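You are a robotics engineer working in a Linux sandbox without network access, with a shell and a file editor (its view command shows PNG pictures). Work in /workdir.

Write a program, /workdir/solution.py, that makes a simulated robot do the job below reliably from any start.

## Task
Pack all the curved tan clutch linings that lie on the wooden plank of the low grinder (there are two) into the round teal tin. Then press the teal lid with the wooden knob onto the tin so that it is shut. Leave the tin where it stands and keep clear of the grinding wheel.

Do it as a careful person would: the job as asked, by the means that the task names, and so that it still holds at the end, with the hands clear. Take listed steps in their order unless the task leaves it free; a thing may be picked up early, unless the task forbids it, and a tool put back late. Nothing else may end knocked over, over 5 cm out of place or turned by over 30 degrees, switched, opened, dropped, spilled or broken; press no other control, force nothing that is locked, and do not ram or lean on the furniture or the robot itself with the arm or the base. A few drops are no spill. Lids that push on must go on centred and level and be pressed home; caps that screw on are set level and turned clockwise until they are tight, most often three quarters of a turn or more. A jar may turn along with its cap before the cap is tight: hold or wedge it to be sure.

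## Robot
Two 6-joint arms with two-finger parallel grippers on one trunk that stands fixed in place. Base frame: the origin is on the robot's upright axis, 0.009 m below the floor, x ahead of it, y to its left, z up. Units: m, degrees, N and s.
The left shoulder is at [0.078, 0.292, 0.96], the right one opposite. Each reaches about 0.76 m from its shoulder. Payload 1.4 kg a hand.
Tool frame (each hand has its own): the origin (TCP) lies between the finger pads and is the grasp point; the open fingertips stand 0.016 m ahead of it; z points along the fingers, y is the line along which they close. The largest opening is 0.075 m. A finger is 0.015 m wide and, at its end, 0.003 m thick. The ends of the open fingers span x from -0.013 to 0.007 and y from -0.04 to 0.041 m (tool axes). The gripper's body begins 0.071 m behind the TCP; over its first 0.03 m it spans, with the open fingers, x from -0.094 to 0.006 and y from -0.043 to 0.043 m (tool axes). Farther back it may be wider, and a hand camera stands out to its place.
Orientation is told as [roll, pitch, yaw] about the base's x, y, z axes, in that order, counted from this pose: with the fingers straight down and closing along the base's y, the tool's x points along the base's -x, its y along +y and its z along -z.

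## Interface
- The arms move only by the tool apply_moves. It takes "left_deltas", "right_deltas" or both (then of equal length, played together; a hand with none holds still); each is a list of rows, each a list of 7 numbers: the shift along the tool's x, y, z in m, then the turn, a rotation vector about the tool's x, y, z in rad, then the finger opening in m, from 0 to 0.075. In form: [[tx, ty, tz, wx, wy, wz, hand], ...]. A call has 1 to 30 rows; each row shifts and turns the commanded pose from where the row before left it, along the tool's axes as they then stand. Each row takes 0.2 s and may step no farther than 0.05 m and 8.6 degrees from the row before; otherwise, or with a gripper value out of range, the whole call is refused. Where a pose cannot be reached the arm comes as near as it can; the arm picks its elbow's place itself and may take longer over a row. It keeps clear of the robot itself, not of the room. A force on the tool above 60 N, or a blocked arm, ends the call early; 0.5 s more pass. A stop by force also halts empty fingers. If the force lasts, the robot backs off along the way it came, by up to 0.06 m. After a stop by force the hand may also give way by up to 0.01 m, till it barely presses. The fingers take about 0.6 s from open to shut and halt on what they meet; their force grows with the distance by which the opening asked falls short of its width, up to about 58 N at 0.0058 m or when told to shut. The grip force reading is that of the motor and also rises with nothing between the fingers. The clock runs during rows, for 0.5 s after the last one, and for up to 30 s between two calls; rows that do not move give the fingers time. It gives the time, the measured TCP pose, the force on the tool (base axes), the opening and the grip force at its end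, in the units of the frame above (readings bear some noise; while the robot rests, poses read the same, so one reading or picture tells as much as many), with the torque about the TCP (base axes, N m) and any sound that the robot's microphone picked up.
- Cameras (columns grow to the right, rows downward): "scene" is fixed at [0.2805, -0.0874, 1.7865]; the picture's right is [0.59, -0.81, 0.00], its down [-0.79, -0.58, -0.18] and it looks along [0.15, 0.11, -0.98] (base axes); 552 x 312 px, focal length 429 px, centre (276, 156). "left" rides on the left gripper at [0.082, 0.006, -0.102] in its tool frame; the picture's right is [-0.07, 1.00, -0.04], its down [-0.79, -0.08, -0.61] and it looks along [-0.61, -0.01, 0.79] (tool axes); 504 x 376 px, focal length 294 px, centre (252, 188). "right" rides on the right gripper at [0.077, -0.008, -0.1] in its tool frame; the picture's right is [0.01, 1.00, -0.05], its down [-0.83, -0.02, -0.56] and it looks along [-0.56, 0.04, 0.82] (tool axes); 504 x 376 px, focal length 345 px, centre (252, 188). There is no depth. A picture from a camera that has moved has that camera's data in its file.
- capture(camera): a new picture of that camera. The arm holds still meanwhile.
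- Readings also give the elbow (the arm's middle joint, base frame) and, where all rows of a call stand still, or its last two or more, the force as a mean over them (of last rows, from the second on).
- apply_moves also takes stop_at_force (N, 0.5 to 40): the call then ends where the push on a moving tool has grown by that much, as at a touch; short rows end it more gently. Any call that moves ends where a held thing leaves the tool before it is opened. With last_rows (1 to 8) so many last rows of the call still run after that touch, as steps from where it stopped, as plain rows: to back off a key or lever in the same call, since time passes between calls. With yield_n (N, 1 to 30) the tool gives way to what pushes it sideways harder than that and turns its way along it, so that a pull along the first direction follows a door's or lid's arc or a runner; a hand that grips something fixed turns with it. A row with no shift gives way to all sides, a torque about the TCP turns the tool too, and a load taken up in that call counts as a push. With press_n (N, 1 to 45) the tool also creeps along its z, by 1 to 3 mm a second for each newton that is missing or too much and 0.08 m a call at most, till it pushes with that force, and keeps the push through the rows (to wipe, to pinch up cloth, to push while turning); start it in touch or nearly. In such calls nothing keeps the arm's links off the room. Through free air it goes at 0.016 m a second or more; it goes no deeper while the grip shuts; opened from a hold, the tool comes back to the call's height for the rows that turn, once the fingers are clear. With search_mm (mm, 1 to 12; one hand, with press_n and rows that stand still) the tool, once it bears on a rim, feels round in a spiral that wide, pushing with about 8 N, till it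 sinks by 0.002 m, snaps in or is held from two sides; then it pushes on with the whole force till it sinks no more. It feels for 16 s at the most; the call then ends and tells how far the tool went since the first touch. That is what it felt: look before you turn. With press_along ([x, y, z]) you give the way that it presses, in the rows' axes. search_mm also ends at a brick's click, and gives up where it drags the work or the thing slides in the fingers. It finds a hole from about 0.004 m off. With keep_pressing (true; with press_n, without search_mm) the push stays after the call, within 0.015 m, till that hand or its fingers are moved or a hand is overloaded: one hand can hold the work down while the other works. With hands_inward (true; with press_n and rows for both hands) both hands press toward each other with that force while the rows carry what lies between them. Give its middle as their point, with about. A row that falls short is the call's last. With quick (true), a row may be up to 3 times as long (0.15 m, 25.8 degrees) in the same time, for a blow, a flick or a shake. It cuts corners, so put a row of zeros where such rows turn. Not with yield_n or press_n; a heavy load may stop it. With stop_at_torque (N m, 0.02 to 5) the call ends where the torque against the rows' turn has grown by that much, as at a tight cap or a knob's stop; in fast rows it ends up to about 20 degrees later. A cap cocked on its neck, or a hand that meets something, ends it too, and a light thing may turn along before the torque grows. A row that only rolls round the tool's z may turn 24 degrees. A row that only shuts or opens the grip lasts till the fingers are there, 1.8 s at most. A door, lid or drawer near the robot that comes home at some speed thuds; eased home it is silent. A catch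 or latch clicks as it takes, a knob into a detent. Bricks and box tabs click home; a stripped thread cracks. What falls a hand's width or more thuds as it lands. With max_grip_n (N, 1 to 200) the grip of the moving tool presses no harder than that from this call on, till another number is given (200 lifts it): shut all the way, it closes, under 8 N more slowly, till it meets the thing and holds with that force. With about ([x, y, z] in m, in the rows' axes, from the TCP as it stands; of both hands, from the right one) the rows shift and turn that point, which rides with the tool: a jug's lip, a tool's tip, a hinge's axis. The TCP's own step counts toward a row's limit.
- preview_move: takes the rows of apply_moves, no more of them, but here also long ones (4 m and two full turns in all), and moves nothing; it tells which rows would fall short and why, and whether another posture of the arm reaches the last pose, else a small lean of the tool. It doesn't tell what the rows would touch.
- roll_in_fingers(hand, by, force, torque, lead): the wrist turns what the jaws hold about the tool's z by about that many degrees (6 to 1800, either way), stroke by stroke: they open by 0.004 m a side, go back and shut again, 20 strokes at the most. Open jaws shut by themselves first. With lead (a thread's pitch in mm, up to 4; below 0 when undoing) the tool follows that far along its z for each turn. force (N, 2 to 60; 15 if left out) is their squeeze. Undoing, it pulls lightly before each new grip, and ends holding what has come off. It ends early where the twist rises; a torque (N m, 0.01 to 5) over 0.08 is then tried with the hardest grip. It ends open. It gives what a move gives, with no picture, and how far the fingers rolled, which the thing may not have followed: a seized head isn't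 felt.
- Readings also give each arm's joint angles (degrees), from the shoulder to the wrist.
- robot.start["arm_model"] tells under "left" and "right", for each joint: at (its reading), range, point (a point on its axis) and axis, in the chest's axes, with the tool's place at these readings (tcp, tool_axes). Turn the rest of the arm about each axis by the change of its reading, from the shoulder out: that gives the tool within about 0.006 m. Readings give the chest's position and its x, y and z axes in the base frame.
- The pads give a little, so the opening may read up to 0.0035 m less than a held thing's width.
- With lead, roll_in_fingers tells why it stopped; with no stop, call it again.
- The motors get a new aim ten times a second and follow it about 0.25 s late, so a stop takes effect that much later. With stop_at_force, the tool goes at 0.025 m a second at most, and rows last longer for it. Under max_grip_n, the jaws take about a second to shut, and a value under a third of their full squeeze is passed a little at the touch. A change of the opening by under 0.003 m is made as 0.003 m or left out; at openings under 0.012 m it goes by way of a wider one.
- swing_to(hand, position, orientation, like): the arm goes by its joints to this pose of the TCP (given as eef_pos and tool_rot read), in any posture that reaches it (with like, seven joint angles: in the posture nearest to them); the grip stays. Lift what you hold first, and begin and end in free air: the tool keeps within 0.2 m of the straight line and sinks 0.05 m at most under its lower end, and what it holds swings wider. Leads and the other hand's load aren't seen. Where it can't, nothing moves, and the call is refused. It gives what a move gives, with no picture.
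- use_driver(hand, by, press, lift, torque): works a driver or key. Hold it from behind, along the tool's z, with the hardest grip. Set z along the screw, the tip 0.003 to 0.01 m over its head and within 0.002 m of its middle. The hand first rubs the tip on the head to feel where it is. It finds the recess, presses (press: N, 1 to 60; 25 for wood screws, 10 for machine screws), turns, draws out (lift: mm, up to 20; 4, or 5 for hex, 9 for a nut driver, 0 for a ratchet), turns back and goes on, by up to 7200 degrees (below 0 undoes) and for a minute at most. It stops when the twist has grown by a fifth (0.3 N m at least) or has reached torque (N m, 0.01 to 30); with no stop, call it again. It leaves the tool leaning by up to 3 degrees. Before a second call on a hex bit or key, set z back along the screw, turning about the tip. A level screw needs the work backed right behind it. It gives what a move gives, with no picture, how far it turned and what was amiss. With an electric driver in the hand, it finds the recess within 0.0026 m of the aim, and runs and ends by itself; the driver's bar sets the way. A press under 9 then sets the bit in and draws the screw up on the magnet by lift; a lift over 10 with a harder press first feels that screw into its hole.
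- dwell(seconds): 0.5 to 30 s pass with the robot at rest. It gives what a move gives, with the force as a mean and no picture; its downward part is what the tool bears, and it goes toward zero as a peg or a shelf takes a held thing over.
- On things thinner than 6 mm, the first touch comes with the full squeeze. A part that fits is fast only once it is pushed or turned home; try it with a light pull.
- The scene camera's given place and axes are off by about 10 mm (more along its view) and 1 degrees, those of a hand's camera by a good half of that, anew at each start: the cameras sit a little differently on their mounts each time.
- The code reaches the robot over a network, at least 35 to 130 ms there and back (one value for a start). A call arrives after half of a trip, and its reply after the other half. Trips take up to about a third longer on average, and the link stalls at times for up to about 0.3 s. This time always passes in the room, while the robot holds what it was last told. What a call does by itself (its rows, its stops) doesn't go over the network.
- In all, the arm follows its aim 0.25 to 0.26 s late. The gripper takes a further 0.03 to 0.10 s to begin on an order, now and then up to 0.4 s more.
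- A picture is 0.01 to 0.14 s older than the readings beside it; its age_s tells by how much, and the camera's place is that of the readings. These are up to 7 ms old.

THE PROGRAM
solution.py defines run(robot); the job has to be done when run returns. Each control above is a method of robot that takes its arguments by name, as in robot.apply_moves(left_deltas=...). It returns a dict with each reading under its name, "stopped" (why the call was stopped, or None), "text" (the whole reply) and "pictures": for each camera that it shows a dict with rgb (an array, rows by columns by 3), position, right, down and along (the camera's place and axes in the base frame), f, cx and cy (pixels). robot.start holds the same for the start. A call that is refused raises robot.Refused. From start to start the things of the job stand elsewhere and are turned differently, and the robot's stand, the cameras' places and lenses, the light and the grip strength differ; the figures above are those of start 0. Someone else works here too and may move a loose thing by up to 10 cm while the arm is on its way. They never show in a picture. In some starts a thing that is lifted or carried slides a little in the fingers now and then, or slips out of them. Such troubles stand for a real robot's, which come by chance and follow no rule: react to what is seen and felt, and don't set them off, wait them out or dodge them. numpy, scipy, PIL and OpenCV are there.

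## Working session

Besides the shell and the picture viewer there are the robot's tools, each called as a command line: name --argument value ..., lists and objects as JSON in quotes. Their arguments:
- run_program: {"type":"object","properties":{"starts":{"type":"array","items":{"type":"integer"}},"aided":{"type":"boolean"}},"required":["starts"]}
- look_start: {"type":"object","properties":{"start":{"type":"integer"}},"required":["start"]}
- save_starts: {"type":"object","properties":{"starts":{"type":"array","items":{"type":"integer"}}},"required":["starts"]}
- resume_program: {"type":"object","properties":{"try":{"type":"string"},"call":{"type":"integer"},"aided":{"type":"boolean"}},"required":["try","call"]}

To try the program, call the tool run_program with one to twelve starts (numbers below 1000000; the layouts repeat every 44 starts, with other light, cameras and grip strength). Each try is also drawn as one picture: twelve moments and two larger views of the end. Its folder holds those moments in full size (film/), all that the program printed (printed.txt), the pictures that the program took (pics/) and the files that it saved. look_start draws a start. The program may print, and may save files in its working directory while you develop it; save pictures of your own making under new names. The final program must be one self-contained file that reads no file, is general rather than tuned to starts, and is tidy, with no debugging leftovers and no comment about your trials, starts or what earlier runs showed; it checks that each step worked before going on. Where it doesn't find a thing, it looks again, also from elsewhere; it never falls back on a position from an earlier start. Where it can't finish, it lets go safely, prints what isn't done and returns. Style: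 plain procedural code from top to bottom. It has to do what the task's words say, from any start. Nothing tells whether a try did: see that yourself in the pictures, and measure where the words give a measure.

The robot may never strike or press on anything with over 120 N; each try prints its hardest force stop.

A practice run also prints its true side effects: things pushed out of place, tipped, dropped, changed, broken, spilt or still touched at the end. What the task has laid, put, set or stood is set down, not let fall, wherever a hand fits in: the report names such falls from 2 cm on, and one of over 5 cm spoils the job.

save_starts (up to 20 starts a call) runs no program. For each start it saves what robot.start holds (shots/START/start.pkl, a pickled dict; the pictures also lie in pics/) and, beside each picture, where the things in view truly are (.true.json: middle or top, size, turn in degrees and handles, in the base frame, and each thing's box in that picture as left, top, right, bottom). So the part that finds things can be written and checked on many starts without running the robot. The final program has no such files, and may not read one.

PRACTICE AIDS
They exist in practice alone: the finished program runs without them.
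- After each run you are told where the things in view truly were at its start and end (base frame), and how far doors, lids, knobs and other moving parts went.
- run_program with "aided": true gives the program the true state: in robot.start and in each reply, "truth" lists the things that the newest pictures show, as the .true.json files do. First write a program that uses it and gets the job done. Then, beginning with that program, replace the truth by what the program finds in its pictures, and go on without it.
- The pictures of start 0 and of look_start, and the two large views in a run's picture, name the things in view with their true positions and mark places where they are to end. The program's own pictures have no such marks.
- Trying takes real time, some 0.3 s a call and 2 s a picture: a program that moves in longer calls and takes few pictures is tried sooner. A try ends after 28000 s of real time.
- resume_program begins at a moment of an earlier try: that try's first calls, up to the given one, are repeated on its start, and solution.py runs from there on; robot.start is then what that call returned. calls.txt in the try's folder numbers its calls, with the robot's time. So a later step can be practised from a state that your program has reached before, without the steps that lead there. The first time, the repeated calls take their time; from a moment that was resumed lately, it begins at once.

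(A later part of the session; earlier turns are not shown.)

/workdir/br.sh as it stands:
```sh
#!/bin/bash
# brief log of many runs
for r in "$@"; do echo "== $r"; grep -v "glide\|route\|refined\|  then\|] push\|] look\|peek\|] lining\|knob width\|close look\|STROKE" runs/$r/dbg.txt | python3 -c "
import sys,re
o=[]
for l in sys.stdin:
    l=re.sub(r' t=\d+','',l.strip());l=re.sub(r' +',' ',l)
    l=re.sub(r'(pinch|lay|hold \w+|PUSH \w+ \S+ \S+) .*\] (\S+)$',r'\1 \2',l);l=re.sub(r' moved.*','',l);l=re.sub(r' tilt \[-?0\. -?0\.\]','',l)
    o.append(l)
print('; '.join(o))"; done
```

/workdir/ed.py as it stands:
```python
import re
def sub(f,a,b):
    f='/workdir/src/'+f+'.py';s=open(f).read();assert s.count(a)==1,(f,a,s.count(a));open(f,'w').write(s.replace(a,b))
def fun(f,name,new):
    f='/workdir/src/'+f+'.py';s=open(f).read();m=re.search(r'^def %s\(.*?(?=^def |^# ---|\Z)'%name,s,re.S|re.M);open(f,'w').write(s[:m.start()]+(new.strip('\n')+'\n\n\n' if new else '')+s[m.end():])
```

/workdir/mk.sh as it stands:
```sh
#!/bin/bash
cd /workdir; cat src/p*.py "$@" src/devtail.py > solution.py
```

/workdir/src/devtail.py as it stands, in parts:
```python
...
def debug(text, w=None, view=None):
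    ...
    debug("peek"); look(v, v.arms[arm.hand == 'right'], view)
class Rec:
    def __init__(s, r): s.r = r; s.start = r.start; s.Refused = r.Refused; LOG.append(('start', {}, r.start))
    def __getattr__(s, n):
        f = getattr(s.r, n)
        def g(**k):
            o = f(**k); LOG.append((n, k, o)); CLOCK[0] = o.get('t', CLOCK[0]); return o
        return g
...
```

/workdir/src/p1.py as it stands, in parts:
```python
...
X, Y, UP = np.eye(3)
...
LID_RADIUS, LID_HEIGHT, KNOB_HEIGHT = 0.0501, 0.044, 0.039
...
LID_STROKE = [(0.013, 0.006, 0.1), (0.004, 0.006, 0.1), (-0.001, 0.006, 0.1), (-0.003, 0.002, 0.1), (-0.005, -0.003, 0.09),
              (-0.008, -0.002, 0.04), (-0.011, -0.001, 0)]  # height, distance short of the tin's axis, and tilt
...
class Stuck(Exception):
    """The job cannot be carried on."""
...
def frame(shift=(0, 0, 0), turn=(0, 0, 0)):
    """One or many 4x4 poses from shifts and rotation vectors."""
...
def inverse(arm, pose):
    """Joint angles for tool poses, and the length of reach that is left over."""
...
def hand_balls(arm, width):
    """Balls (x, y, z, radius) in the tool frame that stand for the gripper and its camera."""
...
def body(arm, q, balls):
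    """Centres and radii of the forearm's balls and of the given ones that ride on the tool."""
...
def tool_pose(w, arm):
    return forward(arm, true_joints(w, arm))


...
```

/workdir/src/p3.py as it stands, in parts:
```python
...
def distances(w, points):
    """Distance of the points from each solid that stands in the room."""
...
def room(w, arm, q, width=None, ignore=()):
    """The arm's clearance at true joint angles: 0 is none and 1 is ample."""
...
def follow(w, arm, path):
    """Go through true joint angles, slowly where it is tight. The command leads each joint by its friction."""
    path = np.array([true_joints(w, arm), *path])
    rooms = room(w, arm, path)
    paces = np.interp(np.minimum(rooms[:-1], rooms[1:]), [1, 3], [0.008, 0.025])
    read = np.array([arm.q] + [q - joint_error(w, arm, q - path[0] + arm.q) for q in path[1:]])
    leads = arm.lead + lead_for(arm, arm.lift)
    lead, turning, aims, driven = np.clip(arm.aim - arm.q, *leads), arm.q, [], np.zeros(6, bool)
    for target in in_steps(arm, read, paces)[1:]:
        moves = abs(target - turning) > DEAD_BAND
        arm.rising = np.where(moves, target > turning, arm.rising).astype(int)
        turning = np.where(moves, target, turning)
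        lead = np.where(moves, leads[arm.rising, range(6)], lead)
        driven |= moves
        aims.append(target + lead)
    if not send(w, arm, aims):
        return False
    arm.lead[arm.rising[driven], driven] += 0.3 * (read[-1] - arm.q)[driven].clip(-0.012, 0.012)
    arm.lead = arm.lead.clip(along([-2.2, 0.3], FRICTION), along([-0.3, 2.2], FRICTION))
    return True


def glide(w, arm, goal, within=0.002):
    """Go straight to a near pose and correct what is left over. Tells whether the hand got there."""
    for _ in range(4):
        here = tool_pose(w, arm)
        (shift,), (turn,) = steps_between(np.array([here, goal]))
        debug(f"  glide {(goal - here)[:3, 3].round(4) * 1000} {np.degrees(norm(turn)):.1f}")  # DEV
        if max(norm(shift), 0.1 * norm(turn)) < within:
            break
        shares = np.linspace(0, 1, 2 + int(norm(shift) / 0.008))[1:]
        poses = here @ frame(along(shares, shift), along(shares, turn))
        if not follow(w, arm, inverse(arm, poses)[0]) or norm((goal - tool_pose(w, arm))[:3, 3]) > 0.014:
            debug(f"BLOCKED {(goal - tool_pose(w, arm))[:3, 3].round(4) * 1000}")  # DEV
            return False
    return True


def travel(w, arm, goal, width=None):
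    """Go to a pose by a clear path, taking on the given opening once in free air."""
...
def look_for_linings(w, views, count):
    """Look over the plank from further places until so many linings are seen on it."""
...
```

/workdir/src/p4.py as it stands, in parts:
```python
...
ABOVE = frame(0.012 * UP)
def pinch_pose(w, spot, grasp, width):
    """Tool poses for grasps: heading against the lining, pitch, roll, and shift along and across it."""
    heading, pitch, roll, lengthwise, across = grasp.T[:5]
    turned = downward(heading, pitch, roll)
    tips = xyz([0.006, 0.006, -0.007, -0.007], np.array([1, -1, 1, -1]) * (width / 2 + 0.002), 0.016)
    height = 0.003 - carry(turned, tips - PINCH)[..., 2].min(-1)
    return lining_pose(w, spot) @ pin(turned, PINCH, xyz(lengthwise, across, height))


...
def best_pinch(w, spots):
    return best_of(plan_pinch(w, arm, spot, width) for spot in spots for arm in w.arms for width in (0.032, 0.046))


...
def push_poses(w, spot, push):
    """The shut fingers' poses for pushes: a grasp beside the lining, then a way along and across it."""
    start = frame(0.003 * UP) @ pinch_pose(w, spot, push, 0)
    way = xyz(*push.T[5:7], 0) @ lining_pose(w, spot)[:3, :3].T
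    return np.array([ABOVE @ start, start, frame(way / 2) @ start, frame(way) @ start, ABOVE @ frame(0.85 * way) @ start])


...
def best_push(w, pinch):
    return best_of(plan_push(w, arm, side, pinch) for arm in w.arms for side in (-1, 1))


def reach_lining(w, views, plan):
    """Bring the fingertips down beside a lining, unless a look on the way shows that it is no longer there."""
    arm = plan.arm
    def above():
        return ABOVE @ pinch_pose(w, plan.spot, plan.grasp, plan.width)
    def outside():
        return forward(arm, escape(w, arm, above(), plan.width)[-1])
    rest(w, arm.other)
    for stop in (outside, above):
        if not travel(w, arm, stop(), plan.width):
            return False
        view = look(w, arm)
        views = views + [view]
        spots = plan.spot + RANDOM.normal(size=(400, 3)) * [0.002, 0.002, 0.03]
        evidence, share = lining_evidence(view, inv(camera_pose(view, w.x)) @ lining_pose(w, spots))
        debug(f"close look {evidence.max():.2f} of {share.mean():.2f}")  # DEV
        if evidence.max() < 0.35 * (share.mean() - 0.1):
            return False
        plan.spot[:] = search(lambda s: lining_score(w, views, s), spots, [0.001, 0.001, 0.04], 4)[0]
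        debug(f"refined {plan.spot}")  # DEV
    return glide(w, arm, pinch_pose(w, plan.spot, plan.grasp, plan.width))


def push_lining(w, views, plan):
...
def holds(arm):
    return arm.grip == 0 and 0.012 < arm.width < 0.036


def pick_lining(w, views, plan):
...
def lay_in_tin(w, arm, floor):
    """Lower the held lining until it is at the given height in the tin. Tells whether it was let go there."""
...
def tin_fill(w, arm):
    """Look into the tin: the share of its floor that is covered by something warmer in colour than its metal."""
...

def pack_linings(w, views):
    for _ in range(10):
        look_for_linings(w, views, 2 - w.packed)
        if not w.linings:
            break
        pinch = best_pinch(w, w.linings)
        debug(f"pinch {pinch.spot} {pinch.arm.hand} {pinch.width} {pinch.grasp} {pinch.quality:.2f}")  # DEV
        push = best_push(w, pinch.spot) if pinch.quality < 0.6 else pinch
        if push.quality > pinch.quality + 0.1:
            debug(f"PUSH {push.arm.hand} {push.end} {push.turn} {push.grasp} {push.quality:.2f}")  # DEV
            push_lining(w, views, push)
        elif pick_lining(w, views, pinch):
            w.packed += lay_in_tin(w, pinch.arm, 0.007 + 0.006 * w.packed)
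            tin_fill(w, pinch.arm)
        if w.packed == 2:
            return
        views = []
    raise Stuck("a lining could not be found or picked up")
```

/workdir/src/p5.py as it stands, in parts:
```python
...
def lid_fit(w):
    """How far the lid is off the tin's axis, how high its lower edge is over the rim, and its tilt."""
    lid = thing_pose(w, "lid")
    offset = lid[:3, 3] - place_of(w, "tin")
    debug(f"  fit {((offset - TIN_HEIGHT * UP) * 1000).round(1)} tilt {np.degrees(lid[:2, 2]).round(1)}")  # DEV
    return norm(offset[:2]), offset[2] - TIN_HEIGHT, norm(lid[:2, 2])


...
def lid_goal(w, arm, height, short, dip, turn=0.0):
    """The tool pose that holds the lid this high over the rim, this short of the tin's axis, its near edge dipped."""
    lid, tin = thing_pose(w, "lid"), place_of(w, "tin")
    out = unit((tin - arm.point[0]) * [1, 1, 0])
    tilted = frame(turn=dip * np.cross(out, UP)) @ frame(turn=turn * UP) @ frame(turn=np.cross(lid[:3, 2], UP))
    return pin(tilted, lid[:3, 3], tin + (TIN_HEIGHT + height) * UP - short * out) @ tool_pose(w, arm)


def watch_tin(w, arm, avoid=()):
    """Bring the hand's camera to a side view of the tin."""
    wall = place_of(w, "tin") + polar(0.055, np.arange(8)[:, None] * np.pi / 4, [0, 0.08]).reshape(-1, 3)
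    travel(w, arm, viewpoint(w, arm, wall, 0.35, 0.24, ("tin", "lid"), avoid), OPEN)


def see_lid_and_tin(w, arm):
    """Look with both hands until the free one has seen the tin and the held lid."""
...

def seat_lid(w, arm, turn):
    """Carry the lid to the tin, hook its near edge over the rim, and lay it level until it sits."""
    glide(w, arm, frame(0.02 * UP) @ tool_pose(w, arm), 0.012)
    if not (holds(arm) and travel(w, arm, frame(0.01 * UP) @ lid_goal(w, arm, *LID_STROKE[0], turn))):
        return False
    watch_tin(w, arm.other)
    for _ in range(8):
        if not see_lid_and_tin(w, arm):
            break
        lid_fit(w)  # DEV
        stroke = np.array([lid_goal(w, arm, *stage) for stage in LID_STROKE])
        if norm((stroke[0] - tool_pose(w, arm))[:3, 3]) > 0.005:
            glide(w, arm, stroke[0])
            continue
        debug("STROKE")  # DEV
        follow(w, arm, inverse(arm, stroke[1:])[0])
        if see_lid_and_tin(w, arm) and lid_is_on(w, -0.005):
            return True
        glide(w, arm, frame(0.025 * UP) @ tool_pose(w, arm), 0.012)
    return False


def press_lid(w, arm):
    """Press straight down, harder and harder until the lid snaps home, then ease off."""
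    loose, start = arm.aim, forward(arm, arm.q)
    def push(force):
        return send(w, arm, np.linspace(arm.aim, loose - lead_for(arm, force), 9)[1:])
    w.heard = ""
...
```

View /workdir/g.jpg

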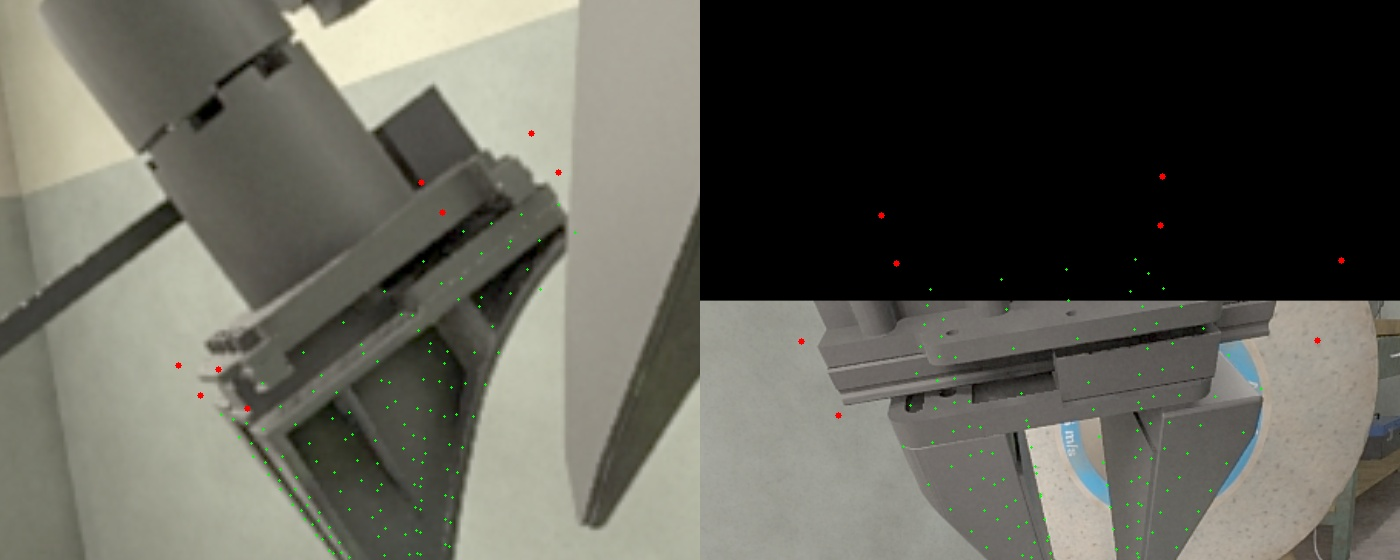

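```bash
cd /workdir && cat > e.py <<'EOF'
from ed import *
sub('p3','def glide(w, arm, goal, within=0.002):','def glide(w, arm, goal, within=0.002, blocked=0.014):')
sub('p3','[:3, 3]) > 0.014:','[:3, 3]) > blocked:')
sub('p3','''    rooms = room(w, arm, path)
''','''    rooms = room(w, arm, path)
    wheel_gap(w, arm, path)  # DEV
''')
sub('p4','    return glide(w, arm, pinch_pose(w, plan.spot, plan.grasp, plan.width))','    return glide(w, arm, goal(), blocked=0.009)')
sub('p4','''    def above():
        return ABOVE @ pinch_pose(w, plan.spot, plan.grasp, plan.width)
''','''    def goal():
        return pinch_pose(w, plan.spot, plan.grasp, plan.width)
    def above():
        return ABOVE @ goal()
''')
sub('p4','height = 0.003 - carry','height = (0.003 if width else 0.006) - carry')
sub('p4','    start = frame(0.003 * UP) @ pinch_pose(w, spot, push, 0)\n','    start = pinch_pose(w, spot, push, 0)\n')
fun('p4','pack_linings','''
def pack_linings(w, views):
    """Pinch the linings one by one and lay them in the tin; one that is hemmed in is first pushed into the open."""
    fill = 0.05
    for _ in range(10):
        look_for_linings(w, views, 2 - w.packed)
        if not w.linings:
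            raise Stuck("a lining was not found")
        pinch = best_pinch(w, w.linings)
        debug(f"pinch {pinch.spot} {pinch.arm.hand} {pinch.width} {pinch.grasp} {pinch.quality:.2f}")  # DEV
        push = best_push(w, pinch) if pinch.quality < 0.45 else pinch
        too_tight = pinch.quality < -0.4
        if push.quality > (-2.8 if too_tight else pinch.quality + 0.2):
            debug(f"PUSH {push.arm.hand} {push.outcome} {push.grasp} {push.quality:.2f}")  # DEV
            push_lining(w, views, push)
        elif too_tight:
            raise Stuck("a lining cannot be reached without touching the wheel")
        elif pick_lining(w, views, pinch):
            laid = lay_in_tin(w, pinch.arm, 0.007 + 0.006 * w.packed)
            seen = tin_fill(w, pinch.arm)
            if seen > (0.1 if laid else fill + 0.04):
                w.packed, fill = w.packed + 1, seen
        if w.packed == 2:
            return
        views = []
    raise Stuck("a lining could not be picked up")
''')
fun('p5','seat_lid','''
def seat_lid(w, arm, turn):
    """Carry the lid to the tin, hook its near edge over the rim, and lay it level until it sits."""
    glide(w, arm, frame(0.02 * UP) @ tool_pose(w, arm), 0.012)
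    if not (holds(arm) and travel(w, arm, frame(0.01 * UP) @ lid_goal(w, arm, *LID_STROKE[0], turn))):
        return False
    watch_tin(w, arm.other)
    levelled = False
    for _ in range(12):
        if not see_lid_and_tin(w, arm):
            break
        offset, height, tilt = lid_fit(w)
        stroke = np.array([lid_goal(w, arm, *stage) for stage in LID_STROKE])
        if offset < 0.006 and height + LID_RADIUS * tilt < -0.0025:
            if tilt < 0.06 or levelled:
                return True
            levelled = follow(w, arm, [inverse(arm, lid_goal(w, arm, -0.008, 0, 0))[0]])
        elif height < 0.007:
            glide(w, arm, frame(0.025 * UP) @ tool_pose(w, arm), 0.012)
        elif norm((stroke[0] - tool_pose(w, arm))[:3, 3]) > 0.005:
            glide(w, arm, stroke[0])
        else:
            debug("STROKE")  # DEV
            follow(w, arm, inverse(arm, stroke[1:])[0])
    glide(w, arm, frame(0.025 * UP) @ tool_pose(w, arm), 0.012)
    return False
''')
s=open('src/devtail.py').read()
s=s.replace('class Rec:','''def wheel_gap(w, arm, path):
    if 'grinder' in w.things:
        C, r = body(arm, path, np.vstack([hand_balls(arm, arm.width), arm.load])); g = (distances(w, C)['grinder'] - r).min(1) * 1000
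        if g.min() < 9.5: debug(f"WHEEL {g.min():.0f} at {g.argmin()}/{len(g)}")
class Rec:''');open('src/devtail.py','w').write(s)
EOF
python3 e.py; ./mk.sh; python3 -c "import solution"; sed -i 's/l=re.sub(r.(pinch|lay|hold \\w+|PUSH \\w+ \\S+ \\S+) /l=re.sub(r'"'"'(pinch \\[.*?\\] \\w|lay|hold \\w+|PUSH \\w+ \\[.*?\\])/' br.sh; grep re.sub br.sh
```

```text
    l=re.sub(r' t=\d+','',l.strip());l=re.sub(r' +',' ',l)
    l=re.sub(r'(pinch \[.*?\] \w|lay|hold \w+|PUSH \w+ \[.*?\]).*\] (\S+)$',r'\1 \2',l);l=re.sub(r' moved.*','',l);l=re.sub(r' tilt \[-?0\. -?0\.\]','',l)
```

run_program --starts '[69,53,64,66,62,77,67,71,79,63,101,83]'

```text
start 69: the program ran to its end; ended at 522 s after 178 calls; force stops 0; side effects: plank lining on the floor; picture: runs/025_start69/film.png
truly, at the start (base frame, m): clutch lining middle [0.581, -0.118, 0.558], turned -124.0 degrees; packing tin middle [0.489, -0.046, 0.576], turned -95.0 degrees; clutch lining middle [0.418, -0.091, 0.558], turned -89.0 degrees; low grinder wheel middle [0.618, -0.335, 0.676], turned to -0.0 degrees (shut 0.0, open 360.0); low grinder switch middle [0.571, -0.372, 0.589], turned to -12.0 degrees (shut -12.0, open 12.0); lid middle [0.602, -0.016, 0.573], turned -95.0 degrees
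truly, at the end (base frame, m): clutch lining middle [0.486, -0.011, 0.562], turned -132.0 degrees; packing tin middle [0.485, -0.013, 0.576], turned -95.0 degrees; clutch lining middle [0.523, -0.343, 0.008], turned 19.0 degrees; low grinder wheel middle [0.618, -0.335, 0.676], turned to -0.1 degrees (shut 0.0, open 360.0); low grinder switch middle [0.571, -0.372, 0.589], turned to -12.0 degrees (shut -12.0, open 12.0)
truly, parts that move: low grinder wheel turns from 0 (shut) to 360 (open) degrees: -0 at the start, -0.1 to -0 on the way, -0.1 at the end; low grinder switch turns from -12 (shut) to 12 (open) degrees: -12 at the start, -12 to -12 on the way, -12 at the end
Not done: a lining was not found. 1 of 2 linings are packed and the tin is not shut.

start 53: the program ran to its end; ended at 239 s after 118 calls; force stops 0; side effects: none; picture: runs/025_start53/film.png
truly, at the start (base frame, m): clutch lining middle [0.585, -0.033, 0.551], turned -87.0 degrees; packing tin middle [0.562, 0.062, 0.569], turned -88.0 degrees; clutch lining middle [0.504, 0.005, 0.551], turned -75.0 degrees; low grinder wheel middle [0.729, -0.207, 0.67], turned to -0.0 degrees (shut 0.0, open 360.0); lid middle [0.67, 0.107, 0.566], turned -88.0 degrees
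truly, at the end (base frame, m): packing tin middle [0.561, 0.063, 0.569], turned -88.0 degrees; fan rotor middle [0.235, -0.429, 0.53], turned to 0.0 degrees (shut 0.0, open 360.0); lid middle [0.561, 0.063, 0.602], turned -91.0 degrees
truly, parts that move: low grinder wheel turns from 0 (shut) to 360 (open) degrees: -0 at the start, -0 to -0 on the way, -0 at the end; fan rotor turns from 0 (shut) to 360 (open) degrees: 0 at the start, 0 to 0 on the way, 0 at the end; low grinder switch turns from -12 (shut) to 12 (open) degrees: -12 at the start, -12 to -12 on the way, -12 at the end
Both linings are in the tin and its lid is pressed home.

start 64: the program ran to its end; ended at 188 s after 71 calls; force stops 0; side effects: plank lining on the floor; picture: runs/025_start64/film.png
truly, at the start (base frame, m): clutch lining middle [0.576, -0.1, 0.564], turned 74.0 degrees; packing tin middle [0.553, 0.002, 0.583], turned -89.0 degrees; clutch lining middle [0.486, -0.033, 0.564], turned -72.0 degrees; lid middle [0.662, 0.044, 0.579], turned -89.0 degrees; low grinder wheel middle [0.716, -0.27, 0.683], turned to -0.0 degrees (shut 0.0, open 360.0)
truly, at the end (base frame, m): packing tin middle [0.553, 0.002, 0.583], turned -89.0 degrees; clutch lining middle [0.564, 0.006, 0.568], turned 23.0 degrees; fan rotor middle [0.218, -0.484, 0.543], turned to 0.0 degrees (shut 0.0, open 360.0); low grinder wheel middle [0.716, -0.27, 0.683], turned to 0.6 degrees (shut 0.0, open 360.0); low grinder switch middle [0.672, -0.312, 0.595], turned to -12.0 degrees (shut -12.0, open 12.0)
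truly, parts that move: low grinder wheel turns from 0 (shut) to 360 (open) degrees: -0 at the start, -0 to 0.6 on the way, 0.6 at the end; fan rotor turns from 0 (shut) to 360 (open) degrees: 0 at the start, 0 to 0 on the way, 0 at the end; low grinder switch turns from -12 (shut) to 12 (open) degrees: -12 at the start, -12 to -12 on the way, -12 at the end
Not done: a lining was not found. 1 of 2 linings are packed and the tin is not shut.

start 66: the program ran to its end; ended at 270 s after 136 calls; force stops 0; side effects: plank lining on the floor; picture: runs/025_start66/film.png
truly, at the start (base frame, m): clutch lining middle [0.552, -0.123, 0.555], turned 81.0 degrees; packing tin middle [0.536, -0.016, 0.573], turned -91.0 degrees; clutch lining middle [0.473, -0.064, 0.555], turned -76.0 degrees; lid middle [0.646, 0.022, 0.57], turned -91.0 degrees; low grinder wheel middle [0.687, -0.294, 0.673], turned to -0.0 degrees (shut 0.0, open 360.0)
truly, at the end (base frame, m): 
truly, parts that move: low grinder wheel turns from 0 (shut) to 360 (open) degrees: -0 at the start, -0 to -0 on the way, -0 at the end; fan rotor turns from 0 (shut) to 360 (open) degrees: 0 at the start, 0 to 0 on the way, 0 at the end; low grinder switch turns from -12 (shut) to 12 (open) degrees: -12 at the start, -12 to -12 on the way, -12 at the end
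Both linings are in the tin and its lid is pressed home.

start 62: the program ran to its end; ended at 227 s after 117 calls; force stops 0; side effects: plank lining on the floor; tin was pushed out of place; picture: runs/025_start62/film.png
truly, at the start (base frame, m): clutch lining middle [0.541, -0.161, 0.55], turned -92.0 degrees; packing tin middle [0.545, -0.05, 0.569], turned -95.0 degrees; clutch lining middle [0.479, -0.085, 0.55], turned -75.0 degrees; low grinder wheel middle [0.677, -0.338, 0.669], turned to -0.0 degrees (shut 0.0, open 360.0); low grinder switch middle [0.63, -0.375, 0.581], turned to -12.0 degrees (shut -12.0, open 12.0); lid middle [0.657, -0.019, 0.566], turned -95.0 degrees
truly, at the end (base frame, m): packing tin middle [0.569, 0.003, 0.569], turned -153.0 degrees; clutch lining middle [1.136, 0.102, 0.0], turned -87.0 degrees; low grinder wheel middle [0.677, -0.338, 0.669], turned to -0.0 degrees (shut 0.0, open 360.0); low grinder switch middle [0.63, -0.375, 0.581], turned to -12.0 degrees (shut -12.0, open 12.0)
truly, parts that move: low grinder wheel turns from 0 (shut) to 360 (open) degrees: -0 at the start, -0 to -0 on the way, -0 at the end; low grinder switch turns from -12 (shut) to 12 (open) degrees: -12 at the start, -12 to -12 on the way, -12 at the end; fan rotor turns from 0 (shut) to 360 (open) degrees: 0 at the start, 0 to 0 on the way, 0 at the end
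Both linings are in the tin and its lid is pressed home.

start 77: the program ran to its end; ended at 203 s after 98 calls; force stops 0; side effects: none; picture: runs/025_start77/film.png
truly, at the start (base frame, m): clutch lining middle [0.523, -0.086, 0.55], turned 104.0 degrees; packing tin middle [0.509, 0.031, 0.569], turned -87.0 degrees; clutch lining middle [0.445, -0.007, 0.55], turned -69.0 degrees; low grinder wheel middle [0.68, -0.237, 0.669], turned to -0.0 degrees (shut 0.0, open 360.0); lid middle [0.617, 0.076, 0.565], turned -87.0 degrees; low grinder switch middle [0.638, -0.28, 0.581], turned to -12.0 degrees (shut -12.0, open 12.0)
truly, at the end (base frame, m): packing tin middle [0.509, 0.03, 0.569], turned -87.0 degrees; low grinder wheel middle [0.68, -0.237, 0.669], turned to 0.1 degrees (shut 0.0, open 360.0); low grinder switch middle [0.638, -0.28, 0.581], turned to -12.0 degrees (shut -12.0, open 12.0); fan rotor middle [0.189, -0.465, 0.529], turned to 0.0 degrees (shut 0.0, open 360.0); lid middle [0.509, 0.03, 0.602], turned -88.0 degrees
truly, parts that move: low grinder wheel turns from 0 (shut) to 360 (open) degrees: -0 at the start, -0 to 0.1 on the way, 0.1 at the end; low grinder switch turns from -12 (shut) to 12 (open) degrees: -12 at the start, -12 to -12 on the way, -12 at the end; fan rotor turns from 0 (shut) to 360 (open) degrees: 0 at the start, 0 to 0 on the way, 0 at the end
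Both linings are in the tin and its lid is pressed home.

start 67: the program ran to its end; ended at 225 s after 119 calls; force stops 0; side effects: done lining was pushed out of place; plank lining was dropped, not set down; picture: runs/025_start67/film.png
truly, at the start (base frame, m): clutch lining middle [0.503, -0.111, 0.557], turned -46.0 degrees; packing tin middle [0.49, -0.018, 0.576], turned -92.0 degrees; clutch lining middle [0.426, -0.071, 0.557], turned -82.0 degrees; low grinder wheel middle [0.638, -0.299, 0.676], turned to -0.0 degrees (shut 0.0, open 360.0); low grinder switch middle [0.592, -0.338, 0.588], turned to -12.0 degrees (shut -12.0, open 12.0); lid middle [0.601, 0.019, 0.573], turned -92.0 degrees
truly, at the end (base frame, m): packing tin middle [0.509, 0.002, 0.576], turned -102.0 degrees; clutch lining middle [0.501, 0.271, 0.013], turned -163.0 degrees; low grinder wheel middle [0.638, -0.299, 0.676], turned to -0.0 degrees (shut 0.0, open 360.0); low grinder switch middle [0.592, -0.338, 0.588], turned to -12.0 degrees (shut -12.0, open 12.0); lid middle [0.509, 0.002, 0.609], turned -86.0 degrees
truly, parts that move: low grinder wheel turns from 0 (shut) to 360 (open) degrees: -0 at the start, -0 to -0 on the way, -0 at the end; low grinder switch turns from -12 (shut) to 12 (open) degrees: -12 at the start, -12 to -12 on the way, -12 at the end
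Both linings are in the tin and its lid is pressed home.

start 71: the program ran to its end; ended at 178 s after 85 calls; force stops 0; side effects: none; picture: runs/025_start71/film.png
truly, at the start (base frame, m): clutch lining middle [0.53, -0.033, 0.561], turned -121.0 degrees; packing tin middle [0.488, 0.039, 0.579], turned -84.0 degrees; clutch lining middle [0.436, -0.02, 0.561], turned -65.0 degrees; lid middle [0.593, 0.091, 0.576], turned -84.0 degrees; low grinder wheel middle [0.672, -0.219, 0.68], turned to -0.0 degrees (shut 0.0, open 360.0); low grinder switch middle [0.633, -0.264, 0.592], turned to -12.0 degrees (shut -12.0, open 12.0)
truly, at the end (base frame, m): packing tin middle [0.489, 0.04, 0.579], turned -84.0 degrees; lid middle [0.489, 0.04, 0.612], turned -84.0 degrees; low grinder wheel middle [0.672, -0.219, 0.68], turned to -0.0 degrees (shut 0.0, open 360.0); fan rotor middle [0.194, -0.473, 0.54], turned to 0.0 degrees (shut 0.0, open 360.0); low grinder switch middle [0.633, -0.264, 0.592], turned to -12.0 degrees (shut -12.0, open 12.0)
truly, parts that move: low grinder wheel turns from 0 (shut) to 360 (open) degrees: -0 at the start, -0 to -0 on the way, -0 at the end; low grinder switch turns from -12 (shut) to 12 (open) degrees: -12 at the start, -12 to -12 on the way, -12 at the end; fan rotor turns from 0 (shut) to 360 (open) degrees: 0 at the start, 0 to 0 on the way, 0 at the end
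Both linings are in the tin and its lid is pressed home.

start 79: the program ran to its end; ended at 190 s after 95 calls; force stops 0; side effects: none; picture: runs/025_start79/film.png
truly, at the start (base frame, m): clutch lining middle [0.461, -0.162, 0.562], turned -85.0 degrees; packing tin middle [0.47, -0.053, 0.58], turned -95.0 degrees; clutch lining middle [0.4, -0.086, 0.562], turned -74.0 degrees; low grinder wheel middle [0.602, -0.341, 0.68], turned to -0.0 degrees (shut 0.0, open 360.0); low grinder switch middle [0.555, -0.378, 0.592], turned to -12.0 degrees (shut -12.0, open 12.0); lid middle [0.583, -0.022, 0.577], turned -95.0 degrees
truly, at the end (base frame, m): packing tin middle [0.469, -0.052, 0.58], turned -95.0 degrees; low grinder wheel middle [0.602, -0.341, 0.68], turned to -0.0 degrees (shut 0.0, open 360.0); low grinder switch middle [0.555, -0.378, 0.592], turned to -12.0 degrees (shut -12.0, open 12.0); lid middle [0.469, -0.052, 0.613], turned -95.0 degrees
truly, parts that move: low grinder wheel turns from 0 (shut) to 360 (open) degrees: -0 at the start, -0 to -0 on the way, -0 at the end; low grinder switch turns from -12 (shut) to 12 (open) degrees: -12 at the start, -12 to -12 on the way, -12 at the end
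Both linings are in the tin and its lid is pressed home.

start 63: the program ran to its end; ended at 200 s after 102 calls; force stops 0; side effects: none; picture: runs/025_start63/film.png
truly, at the start (base frame, m): clutch lining middle [0.509, -0.06, 0.553], turned -40.0 degrees; packing tin middle [0.486, 0.039, 0.571], turned -89.0 degrees; clutch lining middle [0.418, 0.003, 0.553], turned -67.0 degrees; low grinder wheel middle [0.646, -0.235, 0.672], turned to -0.0 degrees (shut 0.0, open 360.0); lid middle [0.596, 0.08, 0.568], turned -89.0 degrees; low grinder switch middle [0.602, -0.277, 0.584], turned to -12.0 degrees (shut -12.0, open 12.0)
truly, at the end (base frame, m): packing tin middle [0.485, 0.039, 0.571], turned -89.0 degrees; low grinder wheel middle [0.646, -0.235, 0.671], turned to -5.6 degrees (shut 0.0, open 360.0); low grinder switch middle [0.602, -0.277, 0.584], turned to -12.0 degrees (shut -12.0, open 12.0); lid middle [0.485, 0.039, 0.604], turned -89.0 degrees; fan rotor middle [0.147, -0.444, 0.532], turned to 0.0 degrees (shut 0.0, open 360.0)
truly, parts that move: low grinder wheel turns from 0 (shut) to 360 (open) degrees: -0 at the start, -5.6 to -0 on the way, -5.6 at the end; low grinder switch turns from -12 (shut) to 12 (open) degrees: -12 at the start, -12 to -12 on the way, -12 at the end; fan rotor turns from 0 (shut) to 360 (open) degrees: 0 at the start, 0 to 0 on the way, 0 at the end
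Both linings are in the tin and its lid is pressed home.

start 101: the program ran to its end; ended at 163 s after 86 calls; force stops 0; side effects: none; picture: runs/025_start101/film.png
truly, at the start (base frame, m): clutch lining middle [0.492, -0.033, 0.563], turned -139.0 degrees; packing tin middle [0.466, 0.057, 0.581], turned -90.0 degrees; clutch lining middle [0.405, 0.011, 0.563], turned -71.0 degrees; low grinder wheel middle [0.622, -0.219, 0.681], turned to -0.0 degrees (shut 0.0, open 360.0); low grinder switch middle [0.578, -0.26, 0.593], turned to -12.0 degrees (shut -12.0, open 12.0); lid middle [0.576, 0.097, 0.578], turned -90.0 degrees
truly, at the end (base frame, m): packing tin middle [0.468, 0.059, 0.581], turned -90.0 degrees; low grinder wheel middle [0.622, -0.219, 0.681], turned to -0.0 degrees (shut 0.0, open 360.0); low grinder switch middle [0.578, -0.26, 0.593], turned to -12.0 degrees (shut -12.0, open 12.0); lid middle [0.467, 0.059, 0.613], turned -90.0 degrees; fan rotor middle [0.12, -0.421, 0.541], turned to 0.0 degrees (shut 0.0, open 360.0)
truly, parts that move: low grinder wheel turns from 0 (shut) to 360 (open) degrees: -0 at the start, -0 to -0 on the way, -0 at the end; low grinder switch turns from -12 (shut) to 12 (open) degrees: -12 at the start, -12 to -12 on the way, -12 at the end; fan rotor turns from 0 (shut) to 360 (open) degrees: 0 at the start, 0 to 0 on the way, 0 at the end
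Both linings are in the tin and its lid is pressed home.

start 83: the program ran to its end; ended at 176 s after 92 calls; force stops 0; side effects: none; picture: runs/025_start83/film.png
truly, at the start (base frame, m): clutch lining middle [0.48, -0.143, 0.564], turned 97.0 degrees; packing tin middle [0.483, -0.037, 0.582], turned -91.0 degrees; clutch lining middle [0.419, -0.096, 0.564], turned -82.0 degrees; low grinder wheel middle [0.634, -0.316, 0.682], turned to -0.0 degrees (shut 0.0, open 360.0); lid middle [0.593, 0.001, 0.579], turned -91.0 degrees
truly, at the end (base frame, m): packing tin middle [0.481, -0.036, 0.582], turned -91.0 degrees; low grinder wheel middle [0.634, -0.316, 0.682], turned to -0.0 degrees (shut 0.0, open 360.0); low grinder switch middle [0.589, -0.356, 0.594], turned to -12.0 degrees (shut -12.0, open 12.0); lid middle [0.481, -0.036, 0.615], turned -91.0 degrees
truly, parts that move: low grinder wheel turns from 0 (shut) to 360 (open) degrees: -0 at the start, -0 to -0 on the way, -0 at the end; low grinder switch turns from -12 (shut) to 12 (open) degrees: -12 at the start, -12 to -12 on the way, -12 at the end; fan rotor turns from 0 (shut) to 360 (open) degrees: 0 at the start, 0 to 0 on the way, 0 at the end
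Both linings are in the tin and its lid is pressed home.
```

```bash
cd /workdir && for s in 64 66 62 67 77 63; do ./br.sh 025_start$s | sed 's/\[[0-9]*\] fit .*//'; done
```

```text
== 025_start64
[14] pinch [-0.1448 -0.0663 2.8925] r 0.99; [21] width 0.0189; [22] lay 1.42; [31] FILL 0.23; [35] pinch [-0.0396 -0.0262 2.2907] r -0.44; [35] PUSH right [-0.0742 -0.0625 2.2536] 0.65; [44] WHEEL 2 at 1/11; [45] HEARD thud; [48] pinch [-0.0815 -0.0289 0.831 ] r 0.38; [48] PUSH right [-0.0647 -0.0396 1.0066] 0.77; [71] end real 301 s
== 025_start66
[14] pinch [-0.1269 -0.0685 2.8668] r 1.29; [19] BLOCKED [ -2.9 -13.1 -33.7]; [24] pinch [-0.127 -0.0684 2.8483] r 1.30; [32] width 0.0187; [33] lay -0.69; [37] BLOCKED [ -9.9 -8.1 -20.3]; [38] lay -0.45; [46] HEARD thud; [47] HEARD thud; [49] FILL 0.16; [52] second search found tin; [54] pinch [-0.0361 -0.0279 2.4827] r -0.70; [54] PUSH right [-0.0426 -0.0681 3.4796] 0.77; [59] WHEEL -4 at 1/11; [61] second search found tin; [63] pinch [-0.0371 -0.0312 2.4577] r -0.67; [63] PUSH right [-0.0455 -0.0706 3.4053] 0.77; [77] second search found lid; [77] pinch [-0.0382 -0.0821 2.7454] r 0.97; [84] width 0.0187; [85] lay 1.09; [94] FILL 0.21; 
== 025_start62
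[14] pinch [-0.1358 -0.064 2.9512] r 1.30; [19] BLOCKED [ 9.3 2. -2.6]; [24] pinch [-0.1352 -0.0647 2.9328] r 1.30; [34] width 0.019; [35] lay -0.50; [44] HEARD thud; [45] HEARD thud; [47] FILL 0.21; [52] second search found tin; [52] pinch [-0.0393 -0.0419 2.6711] r 0.10; [52] PUSH right [-0.0449 -0.0735 3.3256] 0.77; [66] pinch [-0.0542 -0.0734 2.7535] r 1.13; [76] width 0.0187; [77] lay 1.17; [88] FILL 0.15; 
== 025_start67
[14] pinch [-0.1234 -0.0717 2.7408] r 1.30; [20] BLOCKED [ 3.3 -2.7 -19.4]; [26] pinch [-0.1235 -0.0715 2.7504] r 1.30; [31] BLOCKED [ 2.3 -9.2 -17.4]; [36] pinch [-0.1229 -0.0719 2.7533] r 1.30; [46] width 0.0188; [47] lay -0.33; [59] FILL 0.35; [62] second search found tin; [64] second search found lid; [64] pinch [-0.0498 -0.0247 0.251 ] r 0.81; [73] width 0.0188; [74] lay 1.26; [84] FILL 0.21; 
== 025_start77
[14] pinch [-0.1441 -0.0647 2.901 ] r 0.94; [22] width 0.019; [23] lay 1.43; [35] FILL 0.23; [39] pinch [-0.0341 -0.0473 2.7872] r 0.15; [39] PUSH right [-0.0351 -0.0743 3.3354] 0.72; [48] WHEEL -2 at 1/10; [52] pinch [-0.0244 -0.0636 2.9238] r 0.72; [59] width 0.0188; [60] lay 1.14; [69] FILL 0.30; 
== 025_start63
[14] pinch [-0.1434 -0.0691 2.9947] l 1.03; [22] width 0.0189; [23] lay 1.97; [33] FILL 0.22; [38] pinch [-0.0425 -0.0242 0.3251] r 0.33; [38] PUSH right [-0.0229 -0.064 0.6145] 0.75; [47] WHEEL -5 at 0/10; [51] pinch [-0.0353 -0.0698 0.3814] r 1.20; [58] width 0.019; [59] lay 1.25; [69] FILL 0.36; 
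```

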